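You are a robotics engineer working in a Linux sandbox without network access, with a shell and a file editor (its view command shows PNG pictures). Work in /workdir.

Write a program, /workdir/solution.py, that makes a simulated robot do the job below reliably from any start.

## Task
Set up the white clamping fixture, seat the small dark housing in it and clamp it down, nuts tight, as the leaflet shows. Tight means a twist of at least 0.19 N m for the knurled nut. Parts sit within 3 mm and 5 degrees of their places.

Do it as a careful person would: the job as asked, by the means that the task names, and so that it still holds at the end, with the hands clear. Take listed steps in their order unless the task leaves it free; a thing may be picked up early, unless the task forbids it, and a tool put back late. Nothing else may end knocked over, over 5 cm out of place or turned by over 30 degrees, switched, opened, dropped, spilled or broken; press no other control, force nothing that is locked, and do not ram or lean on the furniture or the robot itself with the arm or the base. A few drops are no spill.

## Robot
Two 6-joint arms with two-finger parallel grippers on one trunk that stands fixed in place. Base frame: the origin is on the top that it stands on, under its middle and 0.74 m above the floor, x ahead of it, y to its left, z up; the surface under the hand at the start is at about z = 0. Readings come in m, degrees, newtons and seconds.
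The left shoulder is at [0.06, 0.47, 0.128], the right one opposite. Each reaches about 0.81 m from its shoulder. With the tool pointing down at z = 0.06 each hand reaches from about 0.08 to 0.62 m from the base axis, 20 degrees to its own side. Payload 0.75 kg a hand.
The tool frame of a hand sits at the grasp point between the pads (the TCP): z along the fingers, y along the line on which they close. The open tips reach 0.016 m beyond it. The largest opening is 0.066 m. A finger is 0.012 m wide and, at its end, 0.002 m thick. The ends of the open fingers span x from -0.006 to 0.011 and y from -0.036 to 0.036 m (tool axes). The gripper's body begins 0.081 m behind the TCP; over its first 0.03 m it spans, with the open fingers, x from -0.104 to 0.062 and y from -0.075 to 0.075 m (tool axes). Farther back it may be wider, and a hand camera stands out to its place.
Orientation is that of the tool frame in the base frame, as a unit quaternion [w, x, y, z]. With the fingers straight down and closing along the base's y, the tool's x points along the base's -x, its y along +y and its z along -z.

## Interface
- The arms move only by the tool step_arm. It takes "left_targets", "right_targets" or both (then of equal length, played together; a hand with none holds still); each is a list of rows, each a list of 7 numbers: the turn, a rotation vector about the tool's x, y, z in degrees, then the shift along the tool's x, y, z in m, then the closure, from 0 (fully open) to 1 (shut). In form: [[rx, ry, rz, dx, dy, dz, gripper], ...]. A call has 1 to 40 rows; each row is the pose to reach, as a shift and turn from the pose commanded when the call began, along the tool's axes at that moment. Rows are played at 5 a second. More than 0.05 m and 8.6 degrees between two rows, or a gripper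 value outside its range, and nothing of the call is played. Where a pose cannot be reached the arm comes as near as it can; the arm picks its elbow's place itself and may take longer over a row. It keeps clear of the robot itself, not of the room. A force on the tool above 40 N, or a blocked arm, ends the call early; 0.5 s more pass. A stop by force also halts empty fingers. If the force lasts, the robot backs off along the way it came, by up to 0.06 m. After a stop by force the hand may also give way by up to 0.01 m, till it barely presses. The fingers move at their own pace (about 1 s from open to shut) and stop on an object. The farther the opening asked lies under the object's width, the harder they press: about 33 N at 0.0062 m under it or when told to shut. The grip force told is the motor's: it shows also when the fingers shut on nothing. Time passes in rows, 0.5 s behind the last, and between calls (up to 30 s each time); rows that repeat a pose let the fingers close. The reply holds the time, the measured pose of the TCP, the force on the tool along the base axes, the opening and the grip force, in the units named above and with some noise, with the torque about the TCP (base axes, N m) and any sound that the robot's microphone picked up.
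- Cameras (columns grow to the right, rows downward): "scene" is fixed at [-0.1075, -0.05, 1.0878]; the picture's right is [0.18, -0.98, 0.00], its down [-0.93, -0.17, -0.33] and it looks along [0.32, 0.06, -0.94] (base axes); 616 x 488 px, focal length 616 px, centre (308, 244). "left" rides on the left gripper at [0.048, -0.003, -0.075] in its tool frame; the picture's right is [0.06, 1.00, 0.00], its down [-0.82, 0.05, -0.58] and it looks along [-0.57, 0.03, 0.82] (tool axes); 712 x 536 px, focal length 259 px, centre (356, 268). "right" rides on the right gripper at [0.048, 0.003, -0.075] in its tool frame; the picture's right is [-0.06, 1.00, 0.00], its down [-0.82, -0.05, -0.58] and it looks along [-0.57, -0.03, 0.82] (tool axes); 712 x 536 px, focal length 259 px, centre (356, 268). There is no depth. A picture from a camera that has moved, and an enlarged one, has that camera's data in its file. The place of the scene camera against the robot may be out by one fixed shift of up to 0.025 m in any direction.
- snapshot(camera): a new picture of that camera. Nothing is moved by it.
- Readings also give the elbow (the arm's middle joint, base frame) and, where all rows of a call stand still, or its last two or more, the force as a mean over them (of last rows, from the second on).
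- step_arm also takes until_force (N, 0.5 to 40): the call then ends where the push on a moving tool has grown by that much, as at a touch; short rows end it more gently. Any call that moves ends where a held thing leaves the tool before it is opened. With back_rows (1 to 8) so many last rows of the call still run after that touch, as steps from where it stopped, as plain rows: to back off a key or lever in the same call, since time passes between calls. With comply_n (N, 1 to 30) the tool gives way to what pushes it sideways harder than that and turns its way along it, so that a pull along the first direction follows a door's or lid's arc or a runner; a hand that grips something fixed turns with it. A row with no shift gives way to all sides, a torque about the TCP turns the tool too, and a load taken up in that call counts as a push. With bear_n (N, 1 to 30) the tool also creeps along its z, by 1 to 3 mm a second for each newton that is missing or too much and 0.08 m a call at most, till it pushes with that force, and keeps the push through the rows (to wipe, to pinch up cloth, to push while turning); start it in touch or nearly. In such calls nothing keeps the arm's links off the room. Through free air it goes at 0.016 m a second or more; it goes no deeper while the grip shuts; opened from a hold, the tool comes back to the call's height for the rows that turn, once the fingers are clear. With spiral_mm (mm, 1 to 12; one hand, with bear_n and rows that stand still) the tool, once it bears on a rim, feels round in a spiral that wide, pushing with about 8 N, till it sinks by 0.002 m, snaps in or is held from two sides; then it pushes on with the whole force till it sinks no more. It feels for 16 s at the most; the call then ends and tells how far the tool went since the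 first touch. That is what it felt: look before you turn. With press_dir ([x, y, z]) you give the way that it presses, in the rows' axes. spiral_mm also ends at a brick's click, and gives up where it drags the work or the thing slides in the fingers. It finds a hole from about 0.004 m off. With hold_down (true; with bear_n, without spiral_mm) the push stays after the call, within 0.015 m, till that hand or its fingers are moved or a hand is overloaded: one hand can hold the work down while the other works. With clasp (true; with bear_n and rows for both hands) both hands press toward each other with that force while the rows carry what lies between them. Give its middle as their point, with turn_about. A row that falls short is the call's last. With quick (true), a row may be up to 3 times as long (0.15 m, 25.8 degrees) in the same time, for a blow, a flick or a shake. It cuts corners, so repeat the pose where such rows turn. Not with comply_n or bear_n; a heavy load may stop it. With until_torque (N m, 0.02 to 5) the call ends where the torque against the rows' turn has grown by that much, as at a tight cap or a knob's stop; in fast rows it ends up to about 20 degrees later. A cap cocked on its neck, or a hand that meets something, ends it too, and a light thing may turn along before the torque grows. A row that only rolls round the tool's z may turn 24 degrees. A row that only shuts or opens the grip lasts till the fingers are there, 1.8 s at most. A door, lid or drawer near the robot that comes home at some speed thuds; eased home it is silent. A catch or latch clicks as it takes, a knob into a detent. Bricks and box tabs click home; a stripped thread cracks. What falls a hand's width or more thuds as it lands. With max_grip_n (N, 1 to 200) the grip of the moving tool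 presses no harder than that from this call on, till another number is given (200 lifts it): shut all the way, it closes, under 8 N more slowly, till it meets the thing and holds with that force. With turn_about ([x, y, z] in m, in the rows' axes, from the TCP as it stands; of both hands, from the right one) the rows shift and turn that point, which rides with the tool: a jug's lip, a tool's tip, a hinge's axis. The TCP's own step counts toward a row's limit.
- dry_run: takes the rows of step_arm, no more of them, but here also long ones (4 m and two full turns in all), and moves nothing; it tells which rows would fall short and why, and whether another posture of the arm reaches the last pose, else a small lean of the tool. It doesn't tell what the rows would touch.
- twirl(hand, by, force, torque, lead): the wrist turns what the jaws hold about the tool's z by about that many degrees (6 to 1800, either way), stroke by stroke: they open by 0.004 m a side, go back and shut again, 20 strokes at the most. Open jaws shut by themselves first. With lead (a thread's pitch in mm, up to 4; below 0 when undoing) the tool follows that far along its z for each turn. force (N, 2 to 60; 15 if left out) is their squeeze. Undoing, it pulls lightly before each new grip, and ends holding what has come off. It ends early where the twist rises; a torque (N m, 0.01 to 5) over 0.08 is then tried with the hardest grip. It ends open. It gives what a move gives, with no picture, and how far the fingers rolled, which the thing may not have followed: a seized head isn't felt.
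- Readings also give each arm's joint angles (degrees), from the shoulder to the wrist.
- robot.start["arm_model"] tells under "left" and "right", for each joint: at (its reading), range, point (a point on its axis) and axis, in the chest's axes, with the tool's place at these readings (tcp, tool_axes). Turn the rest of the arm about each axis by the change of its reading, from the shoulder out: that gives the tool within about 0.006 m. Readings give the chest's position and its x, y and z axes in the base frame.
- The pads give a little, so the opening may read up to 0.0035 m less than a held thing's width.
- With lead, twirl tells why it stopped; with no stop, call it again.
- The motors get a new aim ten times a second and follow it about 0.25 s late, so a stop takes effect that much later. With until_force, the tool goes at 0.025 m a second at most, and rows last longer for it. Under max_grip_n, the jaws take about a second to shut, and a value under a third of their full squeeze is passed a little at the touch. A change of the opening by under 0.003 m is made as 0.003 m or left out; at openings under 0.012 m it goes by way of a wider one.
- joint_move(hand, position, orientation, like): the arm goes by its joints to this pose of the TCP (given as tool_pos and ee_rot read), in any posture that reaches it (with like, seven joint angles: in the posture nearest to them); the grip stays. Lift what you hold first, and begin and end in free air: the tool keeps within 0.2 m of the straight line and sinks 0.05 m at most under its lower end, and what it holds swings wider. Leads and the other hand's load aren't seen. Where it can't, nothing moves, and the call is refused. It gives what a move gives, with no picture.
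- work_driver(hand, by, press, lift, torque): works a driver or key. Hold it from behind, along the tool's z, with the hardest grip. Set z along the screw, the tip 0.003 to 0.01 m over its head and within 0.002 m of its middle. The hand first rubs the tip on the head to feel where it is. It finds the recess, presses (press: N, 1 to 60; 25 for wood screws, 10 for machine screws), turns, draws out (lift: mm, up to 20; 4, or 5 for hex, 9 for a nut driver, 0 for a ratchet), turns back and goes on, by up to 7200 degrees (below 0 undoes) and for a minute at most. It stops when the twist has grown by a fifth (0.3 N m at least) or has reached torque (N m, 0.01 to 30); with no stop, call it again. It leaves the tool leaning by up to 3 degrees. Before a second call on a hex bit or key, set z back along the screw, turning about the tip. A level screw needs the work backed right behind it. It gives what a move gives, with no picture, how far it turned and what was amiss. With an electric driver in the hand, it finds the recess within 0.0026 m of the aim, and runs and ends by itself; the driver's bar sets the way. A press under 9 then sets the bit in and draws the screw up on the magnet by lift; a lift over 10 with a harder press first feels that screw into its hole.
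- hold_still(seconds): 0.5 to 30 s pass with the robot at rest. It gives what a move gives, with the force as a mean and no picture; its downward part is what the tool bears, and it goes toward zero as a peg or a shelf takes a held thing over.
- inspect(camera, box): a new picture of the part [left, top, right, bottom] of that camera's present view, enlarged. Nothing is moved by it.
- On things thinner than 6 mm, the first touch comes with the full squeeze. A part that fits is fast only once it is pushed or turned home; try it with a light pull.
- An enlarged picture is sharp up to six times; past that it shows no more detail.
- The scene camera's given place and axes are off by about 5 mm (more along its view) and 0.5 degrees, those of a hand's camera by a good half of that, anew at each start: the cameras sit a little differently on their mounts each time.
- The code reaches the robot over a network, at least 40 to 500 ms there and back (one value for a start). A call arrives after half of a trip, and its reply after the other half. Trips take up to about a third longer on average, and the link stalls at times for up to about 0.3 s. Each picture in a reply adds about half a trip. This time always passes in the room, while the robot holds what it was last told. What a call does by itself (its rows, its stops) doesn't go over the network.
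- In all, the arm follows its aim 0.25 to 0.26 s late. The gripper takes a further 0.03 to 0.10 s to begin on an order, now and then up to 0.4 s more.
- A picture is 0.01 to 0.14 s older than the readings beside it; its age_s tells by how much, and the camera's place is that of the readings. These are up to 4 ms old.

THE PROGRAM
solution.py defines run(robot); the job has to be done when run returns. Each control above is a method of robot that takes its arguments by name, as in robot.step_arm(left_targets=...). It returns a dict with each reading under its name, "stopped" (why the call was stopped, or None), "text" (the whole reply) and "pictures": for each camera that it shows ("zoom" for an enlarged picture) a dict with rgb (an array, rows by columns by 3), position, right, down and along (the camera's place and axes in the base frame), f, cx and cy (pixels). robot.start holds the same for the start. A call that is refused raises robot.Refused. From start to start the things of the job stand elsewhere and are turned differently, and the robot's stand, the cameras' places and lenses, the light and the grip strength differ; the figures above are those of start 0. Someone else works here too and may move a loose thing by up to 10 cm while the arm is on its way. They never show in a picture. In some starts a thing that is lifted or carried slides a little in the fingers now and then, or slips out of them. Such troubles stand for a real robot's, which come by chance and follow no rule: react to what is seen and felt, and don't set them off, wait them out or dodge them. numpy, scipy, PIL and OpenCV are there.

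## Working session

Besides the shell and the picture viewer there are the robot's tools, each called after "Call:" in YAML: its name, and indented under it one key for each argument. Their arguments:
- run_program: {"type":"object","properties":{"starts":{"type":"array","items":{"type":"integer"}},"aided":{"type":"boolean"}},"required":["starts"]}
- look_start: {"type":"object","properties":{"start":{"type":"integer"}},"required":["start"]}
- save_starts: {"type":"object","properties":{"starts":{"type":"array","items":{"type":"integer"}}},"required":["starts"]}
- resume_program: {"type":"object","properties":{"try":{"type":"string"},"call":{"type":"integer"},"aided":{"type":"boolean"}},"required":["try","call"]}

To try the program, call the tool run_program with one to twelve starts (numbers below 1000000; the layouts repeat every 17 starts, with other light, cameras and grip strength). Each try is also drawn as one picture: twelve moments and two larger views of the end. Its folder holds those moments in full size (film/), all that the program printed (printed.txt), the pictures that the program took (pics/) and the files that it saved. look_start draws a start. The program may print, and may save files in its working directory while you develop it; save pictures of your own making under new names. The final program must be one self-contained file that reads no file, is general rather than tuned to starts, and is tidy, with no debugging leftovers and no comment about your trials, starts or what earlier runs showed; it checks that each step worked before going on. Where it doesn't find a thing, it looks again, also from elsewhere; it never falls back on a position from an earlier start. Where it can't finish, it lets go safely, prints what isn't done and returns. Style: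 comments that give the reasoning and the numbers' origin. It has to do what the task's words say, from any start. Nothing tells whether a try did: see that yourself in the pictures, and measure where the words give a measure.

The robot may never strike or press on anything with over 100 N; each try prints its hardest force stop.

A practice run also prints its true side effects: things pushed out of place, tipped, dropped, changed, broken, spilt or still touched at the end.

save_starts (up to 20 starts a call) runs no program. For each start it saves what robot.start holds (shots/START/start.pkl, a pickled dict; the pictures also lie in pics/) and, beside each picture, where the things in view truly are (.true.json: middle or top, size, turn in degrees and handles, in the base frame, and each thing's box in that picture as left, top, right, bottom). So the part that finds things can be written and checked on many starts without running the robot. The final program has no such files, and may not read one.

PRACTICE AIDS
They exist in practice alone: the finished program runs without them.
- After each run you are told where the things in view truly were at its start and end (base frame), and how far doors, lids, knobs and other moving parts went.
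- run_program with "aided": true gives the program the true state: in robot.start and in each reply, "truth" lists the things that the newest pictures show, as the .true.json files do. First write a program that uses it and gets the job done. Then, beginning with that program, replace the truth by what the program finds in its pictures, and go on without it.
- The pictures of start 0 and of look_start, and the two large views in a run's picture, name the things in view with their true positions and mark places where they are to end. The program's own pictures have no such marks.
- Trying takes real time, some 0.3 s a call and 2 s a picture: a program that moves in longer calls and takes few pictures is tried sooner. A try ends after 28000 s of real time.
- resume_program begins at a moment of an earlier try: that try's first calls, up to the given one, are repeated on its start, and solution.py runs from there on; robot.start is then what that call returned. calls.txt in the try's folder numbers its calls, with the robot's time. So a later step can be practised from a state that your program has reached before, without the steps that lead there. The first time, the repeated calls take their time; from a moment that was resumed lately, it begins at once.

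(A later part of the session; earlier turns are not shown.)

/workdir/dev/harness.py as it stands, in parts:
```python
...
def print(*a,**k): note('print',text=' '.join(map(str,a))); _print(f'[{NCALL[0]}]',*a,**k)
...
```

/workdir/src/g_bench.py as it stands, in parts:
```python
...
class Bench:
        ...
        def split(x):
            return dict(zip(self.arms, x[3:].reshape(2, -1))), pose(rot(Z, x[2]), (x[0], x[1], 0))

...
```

```bash
cd /workdir; cat src/i_job.py
```

```text
# ---------------------------------------------------------------- the job

class Job:
    def __init__(self, robot):
        self.link = Link(robot)
        self.bench = Bench(self.link)
        self.parked = set()
        self.seated = {}
        self.lost_near = None
        self.rounds = 0  # of tightening
        self.steps = [('find the fixture and the parts', 'get_ready')]
        for seat in SEATS:
            if seat.kind is HOUSING:
                self.steps.append(('make room round the housing', 'clear_the_way'))
            self.steps.append((f'put on a {seat.kind.name}', 'screw_on' if seat.kind is NUT else 'fill', seat))
        self.steps += [('tighten the nuts', 'tighten'), ('take the hands away', 'withdraw')]

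    # -- moving

    def checked(self, arm, stopped):
        """Raises Trouble if a move was cut short or the part in the hand is gone."""
        if arm.part is not None and (arm.gap < 0.3 * min(arm.part.kind.width, 0.012) or 'left the' in (stopped or '')):
            part, arm.part = arm.part, None
            part.failed_grips.append(axes(arm.tool()))
            self.bench.loose.remove(part)
            self.bench.slipped.append(part)
            self.lost_near = place(arm.tool()) * (1, 1, 0)
            raise Slip(f'the {part.kind.name} slipped out of the hand ({stopped})')
        if stopped:
            raise Trouble(f'the {arm.side} arm stopped: {stopped}')

    def line(self, arm, T, step=0.02, **options):
        self.checked(arm, arm.line(T, step, **options))

    def travel(self, arm, T, gap=None):
        """Takes the tool to a pose by a free way. Only one arm is out at a time; the other waits beside its foot."""
        for other in self.bench.arms:
            if other is not arm and self.parked:
                self.park(other)
        self.parked.discard(arm)
        arm.renew_aim()
        self.checked(arm, arm.follow(Relief(self.bench.things()).route(arm, arm.within(arm.solve(T)), gap), gap=gap))

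    def park(self, arm):
        if arm not in self.parked:
            arm.renew_aim()
            T = pose(pointing_down(arm.outward * 10 * DEG), (0.28, arm.outward * 0.52, 0.28))
            self.checked(arm, arm.follow(Relief(self.bench.things()).route(arm, arm.solve(T))))
            self.parked.add(arm)

    # -- getting to know the bench

    def get_ready(self):
        bench = self.bench
        for arm in bench.arms:
            self.park(arm)
            bench.measure_fingers(arm)
        bench.fixture, bench.loose = None, []
        if not bench.upset:
            bench.survey()
        hidden = bench.fixture is None
        if hidden:
            self.look_for_fixture()
        for arm in bench.arms:
            self.calibrate(arm)
        if hidden:
            self.withdraw()
            bench.survey()
        self.search(KINDS)
        note('stock', parts=[(p.kind.name, p.T, p.score) for p in bench.loose], fixture=bench.fixture)  # DEV

    def look_for_fixture(self):
        """With the hands, from higher up than anything stands on the bench. Seen in part, it may fit the wrong way round."""
        best = Fit(pose())
        for side, arm in itertools.product((0.18, 0.06, 0.3), self.bench.arms):
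            self.travel(arm, pose(pointing_down(0), (0.28, arm.outward * side, 0.3)))
            fit = find_fixture(self.bench.look(arm))
            note('survey', support=fit.support, T=fit.T)  # DEV
            best = best_of([best, fit]) if fit.points > 150 else best
            if best.support > 0.85:
                break
        if best.support < 0.65:
            raise Trouble('the fixture is not to be seen')
        self.bench.fixture = on_mat(best.T)

    def calibrate(self, arm):
        """Looks at the fixture from six quite different postures, and learns from that where the hand truly is."""
        bench, good = self.bench, 0
        # Turn of the waist from the fixture, how far short of it and how high the wrist is, and the camera's yaw.
        for side, short, height, yaw in ((0, 0.04, 0.5, 0), (-16, 0.03, 0.43, 10), (0, 0.2, 0.4, -50),
                                         (16, 0.02, 0.44, -90), (-6, 0.03, 0.43, -160), (4, 0.02, 0.46, 45)):
            middle = apply(bench.fixture, 0.05 * Z)
            way = (middle - arm.shoulder) * (1, 1, 0)
            radius = min(length(way), np.sqrt(0.6 ** 2 - (height - arm.shoulder[2]) ** 2)) - short
            wrist = (arm.shoulder + radius * rot(Z, side * arm.outward * DEG) @ unit(way)) * (1, 1, 0) + height * Z
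            R = pointing(middle - wrist, heading(bench.fixture) + yaw * arm.outward * DEG)
            T = pose(R, wrist + arm.HAND * R[:, 2])
            if Relief(bench.things()).room(arm, arm.within(arm.solve(T))[None], arm.gap)[0] < 0.015:
                continue
            self.travel(arm, T)
            view = bench.look(arm)
            fit = bench.fit_fixture(view, [3 * DEG] * 3 + [0.02] * 3, (24, 16, 12, 8, 5, 3, 2))
            if fit.support < 0.65 or not good:
                fit = best_of([fit, find_fixture(view, bench.fixture)])
            if fit.support > 0.6 and fit.points > 150:
                bench.sight(arm, view, fit)
                bench.calibrate()
                good += 1
        if good < 3:
            raise Trouble(f'the {arm.side} hand does not see the fixture')

    def search(self, kinds):
        """Looks for the missing parts of these kinds: with the scene camera, then with the hands from place to place."""
        bench, near, self.lost_near = self.bench, self.lost_near, None
        for arm in bench.arms:
            self.park(arm)
        for point in box((0.12, 0.42), (-0.42, -0.14, 0.14, 0.42), [0]):
            bench.take_stock(bench.overview(point, 0.42), kinds)
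        # First where the robot's head, the studs and the housing hide most from the scene camera.
        places = np.vstack([box([0.1], (0.12, -0.12), [0]), apply(bench.fixture, box([0.11], (0.1, -0.2), [0])),
                            box((0.2, 0.42), (0.35, -0.35, 0.1, -0.1, 0.5, -0.5), [0]), box([0.03], (0.28, -0.28), [0])])
        if near is not None:
            places = np.vstack([near, places[length(places - near).argsort()]])
        for point in places:
            if not bench.lacking(kinds):
                break
            arm, T = viewpoint(bench, point, 0.19)
            if arm is not None:
                self.travel(arm, T, arm.OPENING)
                bench.take_stock(bench.look(arm), bench.lacking(kinds))

    # -- handling a part

    def look_at_load(self, arm, anew=False):
        """Measures how the part lies in the hand; it may have turned as the fingers shut, or slid since."""
        part, tool = arm.part, arm.tool()
        kind, T = part.kind, tool @ part.held
        view = self.bench.look(arm, apply(T, kind.height * Z), min(1.15 * kind.size + 0.02, 0.17))
        # Between the pads it can turn about the fingers' line and slide along them, and little else.
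        grip = apply(tool, TIP - 0.003 * Z)
        freedom = np.block([[axes(tool), np.zeros((3, 3))], [np.cross(axes(tool).T, place(T) - grip).T, axes(tool)]])
        freedom = freedom * np.r_[np.array([4, 6, 3]) * DEG, np.array([3, 0.5, 1.5]) * MM]
        spread = freedom @ freedom.T
        # Most likely it lies as it did. A wide search could take the edges of what is behind it for its own.
        fit = fit_shape(kind.shape, view, T, spread, view.pixels_for((1.2, 1, 0.8), place(T)))
        if anew or fit.support < 0.7:
            fit = best_of([fit, fit_part(view, kind, [T], spread)])
        if fit.support < 0.75:
            changes = [(0, turn, 0, shift, 0, 0) for turn, shift in ((1.2, 0), (-1.2, 0), (3, 0), (-3, 0), (0, 1.3), (0, -1.3))]
            guesses = [nudged(T, freedom @ change) for change in np.array(changes)]
            if anew and kind is not HOUSING:
                roll = np.arctan2(part.held[1, 2], -part.held[2, 2])
                guesses += [turned(T, rot(tool[:3, 0], flat - roll), apply(T, kind.height / 2 * Z))
                            for flat in ([0] if abs(roll) < 14 * DEG else [0, roll / 2, np.sign(roll) * np.pi / 2])]
            fit = best_of([fit, fit_part(view, kind, guesses, spread)])
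        note('load', kind=kind.name, before=part.held, after=inverse(tool) @ fit.T, support=fit.support, gap=arm.gap)  # DEV
        if fit.support > 0.35:
            part.held = inverse(tool) @ fit.T
        part.T = tool @ part.held
        return fit.support > 0.35

    def look_closely(self, arm, part):
        """Renews the pose of the part in front of the hand."""
        bench, kind = self.bench, part.kind
        stance, T = part.stance()
        view = bench.look(arm, apply(T, stance.height * Z), kind.size + 0.04)
        found = [seen for seen in find_parts(view, kind, bench.ground(), bench.upset, True)
                 if length((seen.middle - part.middle)[:2]) < 0.025]
        if not found:
            rolled = [T @ pose(p=way * MM * Y) for way in (range(-16, 17, 4) if stance is LYING_CUP else [0])]
            fit = fit_part(view, stance, rolled, [0.02, 0.02, 0.1, 0.005, 0.005, 0.003])
            note('again', kind=stance.name, support=fit.support, moved=difference(fit.T, T))  # DEV
            if fit.support > max(stance.sure, 0.6) and not mistaken(view, fit.T, kind):
                found = [Part(kind, fit.T @ inverse(T) @ part.T)]
        if not found:
            bench.doubt(part)
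            bench.take_stock(bench.look(arm), AMBER if kind in AMBER else [kind])
            self.lost_near = place(part.T) * (1, 1, 0) if bench.lacking([kind]) else None
            raise Trouble(f'the {kind.name} is not where it was seen')
        note('pick', kind=kind.name, before=part.T, after=found[0].T, tool=arm.tool())  # DEV
        part.T, part.doubts, part.score = found[0].T, 0, max(part.score, 1)
        bench.settle(part)

    def come_down(self, arm, z):
        """Lowers the fingertips to this level, and eases off if they press on what lies there."""
        self.checked(arm, arm.lower(TIP, z, 1.2 * MM))
        for _ in range(3):
            if arm.read('contact_force')[2] > arm.BUMP:
                arm.line(raised(arm.tool(), 0.5 * MM), free=False)

    def pick(self, arm, part, onward):
        """onward: what each of the part's grips will cost later on."""
        bench = self.bench
        for attempt in range(3):
            kind = part.stance()[0]
            tools, cost = picks(arm, Relief(bench.things(without=[part])), part)
            T, cost = cheapest(tools, cost + onward[:, None])
            if not np.isfinite(cost):
                raise Trouble(f'the {arm.side} hand can not get at the {kind.name}')
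            behind = T @ pose(p=-LOOK_BACK * Z)
            move = difference(behind, arm.tool())
            if attempt and length(move[3:]) < 0.015 and length(move[:3]) < 12 * DEG:
                break
            part.failed_grips.append(axes(T))  # till it has worked
            self.travel(arm, behind, arm.OPENING if kind is HOUSING else kind.gap)
            part.failed_grips.pop()
            self.look_closely(arm, part)
        part.failed_grips.append(axes(T))
        # Stop just over the part, correct, then go down.
        over = kind.height - kind.tips + 3 * MM
        self.line(arm, raised(T, over), gap=kind.gap)
        arm.trim(raised(T, over), TIP, 0.7 * MM if kind.round else 1.2 * MM)
        # Heights are known to some 2 mm only. So for a thin part the tips aim lower, and stop on what it lies on.
        self.come_down(arm, apply(T, TIP)[2] - max(0, 6.5 * MM - (kind.height - kind.tips)))
        if apply(arm.tool(), TIP)[2] - apply(T, TIP)[2] > max(4 * MM, 0.6 * (kind.height - kind.tips)):
            raise Trouble(f'the fingers do not get down beside the {kind.name}')
        if arm.grip(kind.width - 4 * MM if kind is PAD else 0):
            arm.line(raised(arm.tool(), 1 * MM), free=False)
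            arm.grip(kind.width - 4 * MM if kind is PAD else 0)
        note('grip', kind=kind.name, want=T, got=arm.tool(), gap=arm.gap, force=arm.read('grasp_force'), F=arm.read('contact_force'))  # DEV
        if not 0.3 * min(kind.width, 0.012) < arm.gap < kind.width + 5 * MM or arm.read('grasp_force') < 3:
            raise Trouble(f'the fingers shut to {arm.gap / MM:.0f} mm on the {kind.name}')
        part.failed_grips.pop()
        held = inverse(arm.tool()) @ part.T
        if part.kind.round:
            held = held @ pose(rot(Z, np.arctan2(held[1, 1], held[1, 0])))  # its x is put along the fingers' line
        middle = apply(held, part.kind.height / 2 * Z if kind is not HOUSING else apply(inverse(part.T) @ T, TIP))
        arm.part, part.held = part, shifted(held, -middle[1] * Y)
        self.line(arm, raised(arm.tool(), 0.015), 0.008, free=False)
        self.line(arm, raised(arm.tool(), 0.03 if kind is HOUSING else 0.015))
        self.look_at_load(arm, anew=True)

    def let_go(self, arm, part, away):
        """Opens the fingers a little and shifts them away."""
        arm.part, part.T, part.held = None, arm.tool() @ part.held, None
        arm.grip(HOUSING.gap if part.kind is HOUSING else min(arm.gap + LET_GO, arm.OPENING))
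        self.line(arm, shifted(arm.tool(), away), free=False)

    def put_down(self, arm, taker, onward=0):
        part = arm.part
        for _ in range(3):
            T, held = resting_place(self.bench, arm, taker, onward), part.held
            self.travel(arm, raised(T, 0.025))
            self.look_at_load(arm)
            # The hand has room to make up for a little turn in the fingers; a bigger one calls for a new plan.
            if length(difference(part.held, held)[:3]) < 8 * DEG:
                T = T @ held @ inverse(part.held)
                break
        T = raised(T, -apply(T, lowest_points(arm))[:, 2].min())
        self.line(arm, raised(T, 0.008), 0.01)
        # From a rolled hand it would slide down the lower finger and tumble, so it is pressed on the mat first.
        self.come_down(arm, apply(T, TIP)[2] - 6 * MM * abs(T[2, 1]))
        self.let_go(arm, part, -0.03 * T[:3, 2])  # along the fingers: one of them may be under the part
        part.T = on_mat(part.T) if tilt(part.T) < 60 * DEG else part.T
        part.handed_over_by, part.failed_grips = None if taker is arm else arm, []

    def aim_at(self, arm, seat, fixture):
        """The tool pose, nearest to the present one, that has the held part in its seat."""
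        part, goal = arm.part, fixture @ seat.T
        turn = wrap(heading(arm.tool() @ part.held) - heading(goal), 2 * np.pi / len(seat.kind.turns))
        yaw = heading(arm.tool() @ part.held) - heading(goal) - (0 if seat.kind.round else turn)
        return goal @ pose(rot(Z, yaw)) @ inverse(part.held)

    def line_up(self, arm, seat, planned):
        """From the hover, brings the part to just over its entry. Returns the tool's pose for the seated part.

        Part and fixture are measured by the same camera from the same spot, so that the arm's errors cancel.
        """
        bench, part = self.bench, arm.part
        self.look_at_load(arm)
        view = bench.look(arm)
        view.ignore(part.kind.shape, part.T)
        fit = bench.fit_fixture(view)
        fixture = fit.T if fit.support > 0.5 else bench.fixture
        T = self.aim_at(arm, seat, fixture)
        note('aim', kind=part.kind.name, fixture=bench.fixture, local=fit.T, support=fit.support, points=fit.points, T=T)  # DEV
        room = Relief(bench.things()).room(arm, arm.solve(raised(T, np.array([seat.release, seat.entry]))), arm.gap)
        if length(difference(T, planned)[:2]) > (12 if room.min() > 0 else 2) * DEG:
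            raise Trouble(f'the {part.kind.name} has turned in the fingers')
        if apart(T, arm.tool()) > 4 * MM:
            self.line(arm, raised(T, seat.hover))
        self.line(arm, raised(T, seat.entry + 4 * MM), 0.008)
        if part.kind is HOUSING:
            self.look_at_load(arm)
            T = self.aim_at(arm, seat, fixture)
        return T

    @staticmethod
    def tipped(part, entry):
        """Whether a part has caught on its entry, at this level, and has tipped or slid in the fingers instead of going in."""
        if part.kind in STRAPS and apply(part.T, box((-29, 29), [0], [0]) * MM)[:, 2].max() > entry - 3 * MM:
            return True
        return tilt(part.T) > (20 if part.kind.round else 10) * DEG  # the tilt of a round part is hard to measure

    def feed_in(self, arm, seat, planned):
        """Takes the part from the hover down to where it is let go."""
        part, kind = arm.part, seat.kind
        for attempt in range(6):
            T = self.line_up(arm, seat, planned)
            held = part.held

            def height():
                return (arm.tool() @ held)[2, 3] - (T @ held)[2, 3]

            # Later tries feel round the place, in case the pictures are misread in the same way each time.
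            arm.trim(shifted(T, (attempt > 1) * 1.2 * MM * rot(Z, 1.6 * attempt) @ X), place(held), 0.5 * MM)
            # The arm is soft, about 1 N a mm: a part that is caught on the entry is pressed gently, and stays high.
            depth = max(seat.entry - 8 * MM, seat.release)
            self.checked(arm, arm.lower(place(held), (T @ held)[2, 3] + depth, 3 * MM))
            note('enter', kind=kind.name, short=height() - seat.inside, off=difference(arm.tool() @ held, T @ held), force=arm.read('contact_force'))  # DEV
            if height() < seat.inside and (kind is PAD or not self.look_at_load(arm)
                                           or not self.tipped(part, (T @ held)[2, 3] + seat.entry)):
                break
            self.line(arm, raised(arm.tool(), seat.hover - height()), free=False)
        else:
            raise Trouble(f'the {kind.name} does not go in')
        part.held = held
        if depth > seat.release + 0.1 * MM:
            self.line(arm, raised(T, seat.release), 0.012, free=False)
        note('seated', kind=kind.name, short=height() - seat.release, off=difference(arm.tool() @ part.held, T @ part.held), force=arm.read('contact_force'))  # DEV

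    def insert(self, arm, seat, planned):
        part = arm.part
        self.travel(arm, raised(planned, seat.hover))
        try:
            self.feed_in(arm, seat, planned)
        except Slip:
            # It may well have fallen into its seat.
            self.bench.loose.append(part)
        clear = planned[2, 3] + min(seat.hover, seat.entry + 0.02) + 0.01
        self.let_go(arm, part, max(clear - arm.tool()[2, 3], 0.005) * Z)
        self.bench.loose.remove(part)
        self.lost_near = place(part.T) * (1, 1, 0)  # till it is seen
        self.confirm(seat, arm)
        if seat not in self.seated:
            raise Trouble(f'the {seat.kind.name} is not in its place')

    def is_at(self, arm, kind, goal):
        """Whether the hand sees a part at this pose on the fixture. The same look refines the calibration."""
        bench = self.bench
        arm.grip(arm.OPENING)
        view = bench.look(arm)
        fit = bench.fit_fixture(view)
        if fit.support > 0.6 and fit.points > 100:
            bench.sight(arm, view, fit)
            bench.calibrate()
        goal = bench.fixture @ goal
        view = bench.look(arm, apply(goal, kind.height * Z), min(1.15 * kind.size + 0.02, 0.17))
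        if kind is PAD:
            # Down in the cup its edge is in the shade, but its colour shows.
            share = np.average(view.colour('red'), weights=kind.shape.silhouette(view, goal) * (1 - view.blind) + 1e-6)
            note('pad', share=share)  # DEV
            return share > 0.2
        fit = fit_part(view, kind, [goal], [0.05, 0.05, 0.03, 0.001, 0.001, 0.004])
        note('confirm', kind=kind.name, support=fit.support, error=difference(fit.T, goal), points=fit.points)  # DEV
        # The edges round a bare stud bear out up to half of a ring, but next to nothing of a coloured strap.
        return fit.support > (0.63 if kind.round else 0.5)

    def confirm(self, seat, arm=None):
        """Books a seat as filled if a picture shows that: from where this arm is, or else from another side."""
        bench, kind = self.bench, seat.kind
        goal = raised(seat.T, THREAD_START - seat.T[2, 3]) if kind is NUT else seat.T
        part = Part(kind, bench.fixture @ goal)
        bench.placed.append(part)  # for the hands to keep clear of, till it is known
        try:
            if arm is None or not self.is_at(arm, kind, goal):
                arm, T = viewpoint(bench, apply(part.T, kind.height * Z), max(0.05, 0.2 - part.T[2, 3]), arm and arm.tool())
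                if arm is None:
                    return
                self.travel(arm, T, arm.OPENING)
                if not self.is_at(arm, kind, goal):
                    return
            self.seated[seat], self.lost_near = part, None
        finally:
            if seat not in self.seated:
                bench.placed.remove(part)

    def look_into_seats(self, kind):
        """A part that was lost over the fixture may have fallen into a seat. The hand goes on a little after a slip."""
        for seat in SEATS:
            if (self.lost_near is not None and seat.kind is kind and seat not in self.seated
                    and length((place(self.bench.fixture @ seat.T) - self.lost_near)[:2]) < 0.07):
                self.confirm(seat)

    def fill(self, seat):
        """Brings one part to its seat, by way of the mat if no single grip does for both ends."""
        bench, kind = self.bench, seat.kind
        for _ in range(7):
            self.look_into_seats(kind)
            if seat in self.seated:
                return
            if self.lost_near is not None or all(part.doubts for part in bench.spare(kind)):
                self.search([kind])
            arm, part, onward, seater, later = choose(bench, seat)
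            self.pick(arm, part, onward)
            T, cost = cheapest(*placings(arm, Relief(bench.things()), seat, bench.fixture, part.held[None]))
            note('plan', kind=kind.name, side=arm.side, cost=cost, relay=later.min() + RELAY, slant=slant(T))  # DEV
            if cost <= later.min() + RELAY + 0.5:
                return self.insert(arm, seat, T)
            self.put_down(arm, seater, later)
        raise Trouble(f'no grip of the {kind.name} suits its place')

    def clear_the_way(self):
        for arm, part in hemmed_in(self.bench):
            self.pick(arm, part, np.zeros(len(grips(part.kind))))
            self.put_down(arm, arm)

    # -- nuts

    def wind(self, arm, seat, level, step):
        """Turns a nut down to this level, by this angle a row, or till it begins to bear.

        The wrist alone turns, stroke by stroke, while the nut slides down between the pads. (The robot's own twirl
        lets this soft arm sink with every stroke.) The turns, counted from the thread's start, tell the nut's
        height better than a picture from above.
        """
        nut, end = self.seated[seat], 160 * DEG
        while nut.T[2, 3] > level + 0.05 * MM and not nut.bears:
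            self.checked(arm, arm.play([arm.aim] + [arm.spun(-end)] * 3, [NUT.gap] * 3 + [0]))
            if arm.gap < NUT.width / 2 and nut.T[2, 3] > THREAD_START - THREAD_LEAD:
                self.bench.placed.remove(self.seated.pop(seat))
                self.lost_near = place(nut.T) * (1, 1, 0)
                raise Trouble('the nut has come off its stud')
            self.check_nut_grip(arm)
            stroke = min(2 * np.pi * (nut.T[2, 3] - level) / THREAD_LEAD, 2 * end)
            stopped = arm.play(np.linspace(arm.aim, arm.spun(stroke - end), 2 + int(stroke / step))[1:], until_torque=0.18)
            nut.T = raised(nut.T, -THREAD_LEAD * (arm.joints()[5] + end) / (2 * np.pi))
            note('stroke', z=nut.T[2, 3] / MM, tip=apply(arm.tool(), TIP * Z) / MM, slant=slant(arm.tool()) / DEG, gap=arm.gap / MM, F=arm.read('contact_force'), M=arm.twist, stopped=stopped and stopped[:30])  # DEV
            nut.bears = 'torque' in (stopped or '') and nut.T[2, 3] < seat.T[2, 3] + 4 * MM
            self.checked(arm, None if nut.bears else stopped)

    def check_nut_grip(self, arm):
        if abs(arm.gap - NUT.width) > 5 * MM:
            raise Trouble(f'the fingers shut to {arm.gap / MM:.0f} mm on a nut')

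    def draw_tight(self, arm, nut):
        """Turns a nut in small steps till it is tight. Returns how far it has given since it last was, or infinity.

        A stop on torque comes so late that the fingers would roll off a tight nut; so the twist is read at rest.
        The knurl grips best with the fingers turned as they were the last time.
        """
        before, nut.tight_at = nut.tight_at, None
        start = -50 * DEG if before is None else wrap(before, np.pi) - 8 * DEG
        self.checked(arm, arm.play([arm.aim, arm.spun(start - 10 * DEG), arm.spun(start), arm.spun(start)], NUT.gap))
        friction = arm.twist
        self.checked(arm, arm.grip(0))
        self.check_nut_grip(arm)
        most, best = 0, start
        for spin in np.arange(start + 4 * DEG, min(start + 100 * DEG, 164 * DEG), 4 * DEG):
            self.checked(arm, arm.play([arm.spun(spin)] * 2))
            twist = arm.twist - friction
            most, best = max((most, best), (twist, spin))
            note('step', angle=(spin - start) / DEG, spin=(arm.joints()[5] - start) / DEG, twist=twist, friction=friction, gap=arm.gap / MM, F=arm.read('contact_force'), yaw=[t['yaw'] for t in self.link.state.get('truth', []) if 'nut' in t['name'] and length(t['centre'] - place(arm.tool())) < 0.03])  # DEV
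            # 0.19 N m are asked for, and the reading is good to some 0.03. Where the twist falls again, the pads slip.
            if twist > 0.28 or most > max(0.24, twist + 0.09):
                nut.tight_at = best
                break
        nut.bears = most > 0.12  # a free nut reads under 0.06
        return np.inf if before is None or nut.tight_at is None else best - start - 8 * DEG

    def turn_nut(self, seat, level, firmly):
        """Turns a nut down to this level; firmly: and draws it tight if it bears. Returns how far it gave then."""
        nut, angle = self.seated[seat], np.inf
        arm, T = round_stud(self.bench, nut, THREAD_START - MM, self.bench.arms)
        _, above = round_stud(self.bench, nut, THREAD_START + NUT.height + 8 * MM, [arm])
        self.travel(arm, above, NUT.gap)
        arm.trim(above, TIP * Z, 1.2 * MM)
        self.line(arm, T, 0.008)
        arm.trim(T, 0.008 * Z, 0.7 * MM)
        self.wind(arm, seat, level, (10 if firmly else 23) * DEG)
        # The joints' friction alone can set off a stop on torque, so a nut counts as bearing only once its twist is felt.
        if firmly and nut.bears:
            angle = self.draw_tight(arm, nut)
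        else:
            nut.bears = False
        arm.grip(NUT.gap)
        self.line(arm, above @ pose(rot(Z, arm.joints()[5] - arm.solve(above)[5])), 0.015, free=False)
        note('nut', k=SEATS.index(seat) - 13, z=nut.T[2, 3] / MM, angle=angle / DEG, bears=nut.bears)  # DEV
        return angle

    def screw_on(self, seat):
        """Puts a nut on and runs it down to just over its washer."""
        self.fill(seat)
        self.turn_nut(seat, seat.T[2, 3] + MM, False)

    def tighten(self):
        """The bars rock on the housing, and the housing on its soft pad. So the nuts are drawn down crosswise,
        a millimetre a round, till none of them gives any more."""
        seats = [SEATS[k] for k in (-4, -1, -3, -2)]
        while self.rounds < 9:
            given = [self.turn_nut(seat, seat.T[2, 3] - self.rounds * MM, True) for seat in seats]
            self.rounds += 1
            if max(given) < 14 * DEG:
                return
        raise Trouble('the nuts do not get tight')

    # -- the whole job

    def recover(self):
        """Frees the hands after a step has gone wrong."""
        for arm in self.bench.arms:
            if arm not in self.parked:
                if arm.part is None:
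                    arm.grip(min(arm.gap + 0.012, arm.OPENING))
                arm.line(raised(arm.tool(), 0.03), free=False)
                if arm.part is not None:
                    self.put_down(arm, arm)

    def persist(self, step, *arguments, tries=8):
        for attempt in range(tries):
            try:
                if attempt:
                    self.recover()
                return step(*arguments)
            except Trouble as trouble:
                if attempt == tries - 1:
                    raise
                print(f'Trying again: {trouble}.')
                self.bench.upset = True

    def give_up(self, trouble):
        left = collections.Counter(step[0] for step in self.steps)
        print(f'Giving up: {trouble}. Not done:', '; '.join(what + f' ({n} times)' * (n > 1) for what, n in left.items()) + '.')
        for step in (self.recover, self.withdraw):
            try:
                self.persist(step, tries=2)
            except Trouble as trouble:
                print(f'The hands are not clear: {trouble}.')

    def withdraw(self):
        for arm in self.bench.arms:
            self.park(arm)

    def work(self):
        while self.steps:
            checkpoint(self, self.steps[0][0])  # DEV
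            _, step, *arguments = self.steps[0]
            self.persist(getattr(self, step), *arguments)
            self.steps.pop(0)


def run(robot):
    job = Job(robot)
    try:
        job.work()
    except Trouble as trouble:
        job.give_up(trouble)
```

```bash
cd /workdir; cat > dev/sheet.py <<'E'
import sys,glob,os,re
import numpy as np, cv2
run,lo,hi,out=sys.argv[1],int(sys.argv[2]),int(sys.argv[3]),sys.argv[4]
fs=sorted([(int(os.path.basename(f).split('_')[0]),f) for f in glob.glob(f'runs/{run}/pics/*.png')])
fs=[f for f in fs if lo<=f[0]<=hi]
W,H=330,250
tiles=[]
for n,f in fs[:36]:
    im=cv2.resize(cv2.imread(f),(W,H),interpolation=cv2.INTER_AREA)
    cv2.putText(im,os.path.basename(f)[:-4],(4,18),0,0.6,(0,255,255),2)
    tiles.append(im)
while len(tiles)%6: tiles.append(np.zeros((H,W,3),np.uint8))
cv2.imwrite(out,np.vstack([np.hstack(tiles[i:i+6]) for i in range(0,len(tiles),6)]))
print(len(fs))
E
for r in 90 98 89; do echo == $r; wc -l runs/040_start$r/calls.txt; ls runs/040_start$r/pics | grep png | sed 's/.png//' | sort -n | awk -F_ '$1>480' | tr '\n' ' '; echo; done; sed -n '600,620p' runs/040_start90/calls.txt | cut -c1-200; grep -n "left the" runs/040_start98/calls.txt | cut -c1-200
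```

```text
== 90
953 runs/040_start90/calls.txt
481_zoom 491_zoom 493_zoom 494_right 503_zoom 504_right 511_zoom 517_right 518_zoom 521_zoom 528_zoom 530_zoom 538_zoom 546_zoom 548_zoom 549_right 554_zoom 559_right 560_zoom 563_zoom 571_zoom 573_zoom 581_zoom 590_zoom 592_zoom 593_right 602_zoom 607_right 608_zoom 610_zoom 617_zoom 619_zoom 620_right 627_zoom 631_right 632_zoom 643_right 644_zoom 653_right 654_zoom 667_right 668_zoom 683_right 684_zoom 697_right 698_zoom 709_right 710_zoom 721_right 722_zoom 725_right 726_zoom 728_zoom 729_zoom 730_zoom 731_zoom 732_zoom 733_zoom 734_zoom 735_zoom 738_zoom 749_zoom 751_zoom 752_right 761_zoom 765_right 766_zoom 793_zoom 799_zoom 801_zoom 802_right 811_zoom 815_right 816_zoom 842_zoom 848_zoom 850_zoom 851_right 857_zoom 861_right 862_zoom 887_zoom 889_zoom 890_left 894_zoom 895_zoom 896_zoom 897_zoom 898_zoom 899_zoom 900_zoom 901_zoom 903_left 906_left 908_left 911_zoom 912_right 916_zoom 917_zoom 918_zoom 919_zoom 920_zoom 921_zoom 922_zoom 923_zoom 925_right 927_right 929_right 931_right 933_right 936_zoom 937_left 941_zoom 942_left 947_zoom 948_zoom 949_zoom 950_zoom 951_zoom 952_zoom 953_zoom 954_zoom 956_zoom 957_left 961_zoom 962_zoom 963_zoom 964_zoom 965_zoom 966_zoom 967_zoom 968_zoom 970_left 972_left 974_left 977_zoom 978_right 983_right 984_zoom 986_zoom 987_zoom 988_zoom 989_zoom 990_zoom 991_zoom 992_zoom 993_zoom 995_right 997_right 1000_right 1004_zoom 1005_zoom 1006_zoom 1007_zoom 1008_zoom 1009_zoom 1010_zoom 1011_zoom 1013_left 
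== 98
818 runs/040_start98/calls.txt
484_zoom 489_left 490_zoom 493_zoom 500_zoom 506_zoom 507_zoom 508_zoom 509_zoom 510_zoom 511_zoom 512_zoom 513_zoom 515_zoom 527_zoom 529_zoom 530_left 540_zoom 544_left 545_zoom 569_zoom 571_zoom 573_zoom 579_zoom 581_zoom 582_left 587_zoom 592_left 593_zoom 616_zoom 618_zoom 628_zoom 630_zoom 638_zoom 646_zoom 648_zoom 649_right 657_zoom 661_right 662_zoom 688_zoom 690_zoom 692_zoom 699_zoom 705_zoom 706_zoom 707_zoom 708_zoom 709_zoom 710_zoom 711_zoom 712_zoom 714_zoom 715_left 722_zoom 723_zoom 724_zoom 725_zoom 726_zoom 727_zoom 728_zoom 729_zoom 731_left 734_right 738_zoom 739_zoom 740_zoom 741_zoom 742_zoom 743_zoom 744_zoom 745_zoom 746_zoom 747_zoom 748_zoom 749_zoom 750_zoom 751_zoom 752_zoom 753_zoom 755_left 759_right 762_left 765_right 768_left 771_right 774_left 777_right 780_left 783_zoom 784_left 788_zoom 789_zoom 790_zoom 791_zoom 792_zoom 793_zoom 794_zoom 795_zoom 797_left 799_left 801_left 803_left 805_left 807_left 810_zoom 811_right 816_right 817_zoom 819_zoom 820_zoom 821_zoom 822_zoom 823_zoom 824_zoom 825_zoom 826_zoom 828_right 831_right 833_right 835_right 838_left 840_left 843_right 845_right 848_left 851_right 854_left 857_right 860_right 862_right 865_left 867_left 869_left 871_left 873_left 875_zoom 876_left 
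== 89
974 runs/040_start89/calls.txt
486_zoom 488_zoom 489_right 494_zoom 499_right 500_zoom 503_zoom 514_zoom 516_zoom 523_zoom 535_zoom 537_zoom 538_right 546_zoom 551_right 552_zoom 554_zoom 561_zoom 563_zoom 564_right 572_zoom 576_right 577_zoom 588_right 589_zoom 592_right 593_zoom 596_zoom 597_zoom 598_zoom 599_zoom 600_zoom 601_zoom 602_zoom 603_zoom 605_zoom 612_zoom 614_zoom 622_zoom 630_zoom 632_zoom 633_right 637_zoom 641_right 642_zoom 665_zoom 676_zoom 678_zoom 686_zoom 693_zoom 695_zoom 696_right 703_zoom 707_right 708_zoom 733_zoom 740_zoom 742_zoom 750_zoom 758_zoom 760_zoom 761_right 768_zoom 772_right 773_zoom 797_zoom 800_zoom 802_zoom 812_zoom 814_zoom 821_zoom 824_zoom 830_zoom 832_zoom 834_zoom 836_zoom 845_zoom 851_zoom 853_zoom 854_right 860_zoom 864_right 865_zoom 
600 1081.6 s snapshot
601 1082.0 s inspect
602 1088.7 s step_arm
603 1089.9 s step_arm
604 1092.2 s step_arm
605 1093.4 s step_arm
606 1094.6 s step_arm
607 1095.8 s step_arm
608 1099.3 s step_arm
609 1100.3 s step_arm
610 1102.1 s step_arm
611 1104.1 s step_arm
612 1104.9 s step_arm
613 1105.0 s snapshot
614 1105.4 s inspect
615 1112.2 s step_arm
616 1113.5 s step_arm
617 1114.7 s step_arm
618 1115.9 s step_arm
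619 1118.3 s step_arm
620 1119.5 s step_arm
```

```bash
cd /workdir; python dev/sheet.py 040_start90 590 752 /tmp/a.png; python dev/sheet.py 040_start90 842 944 /tmp/b.png;  python dev/sheet.py 040_start98 688 790 /tmp/c.png; python dev/sheet.py 040_start89 546 642 /tmp/d.png
```

```text
41
40
54
32
```

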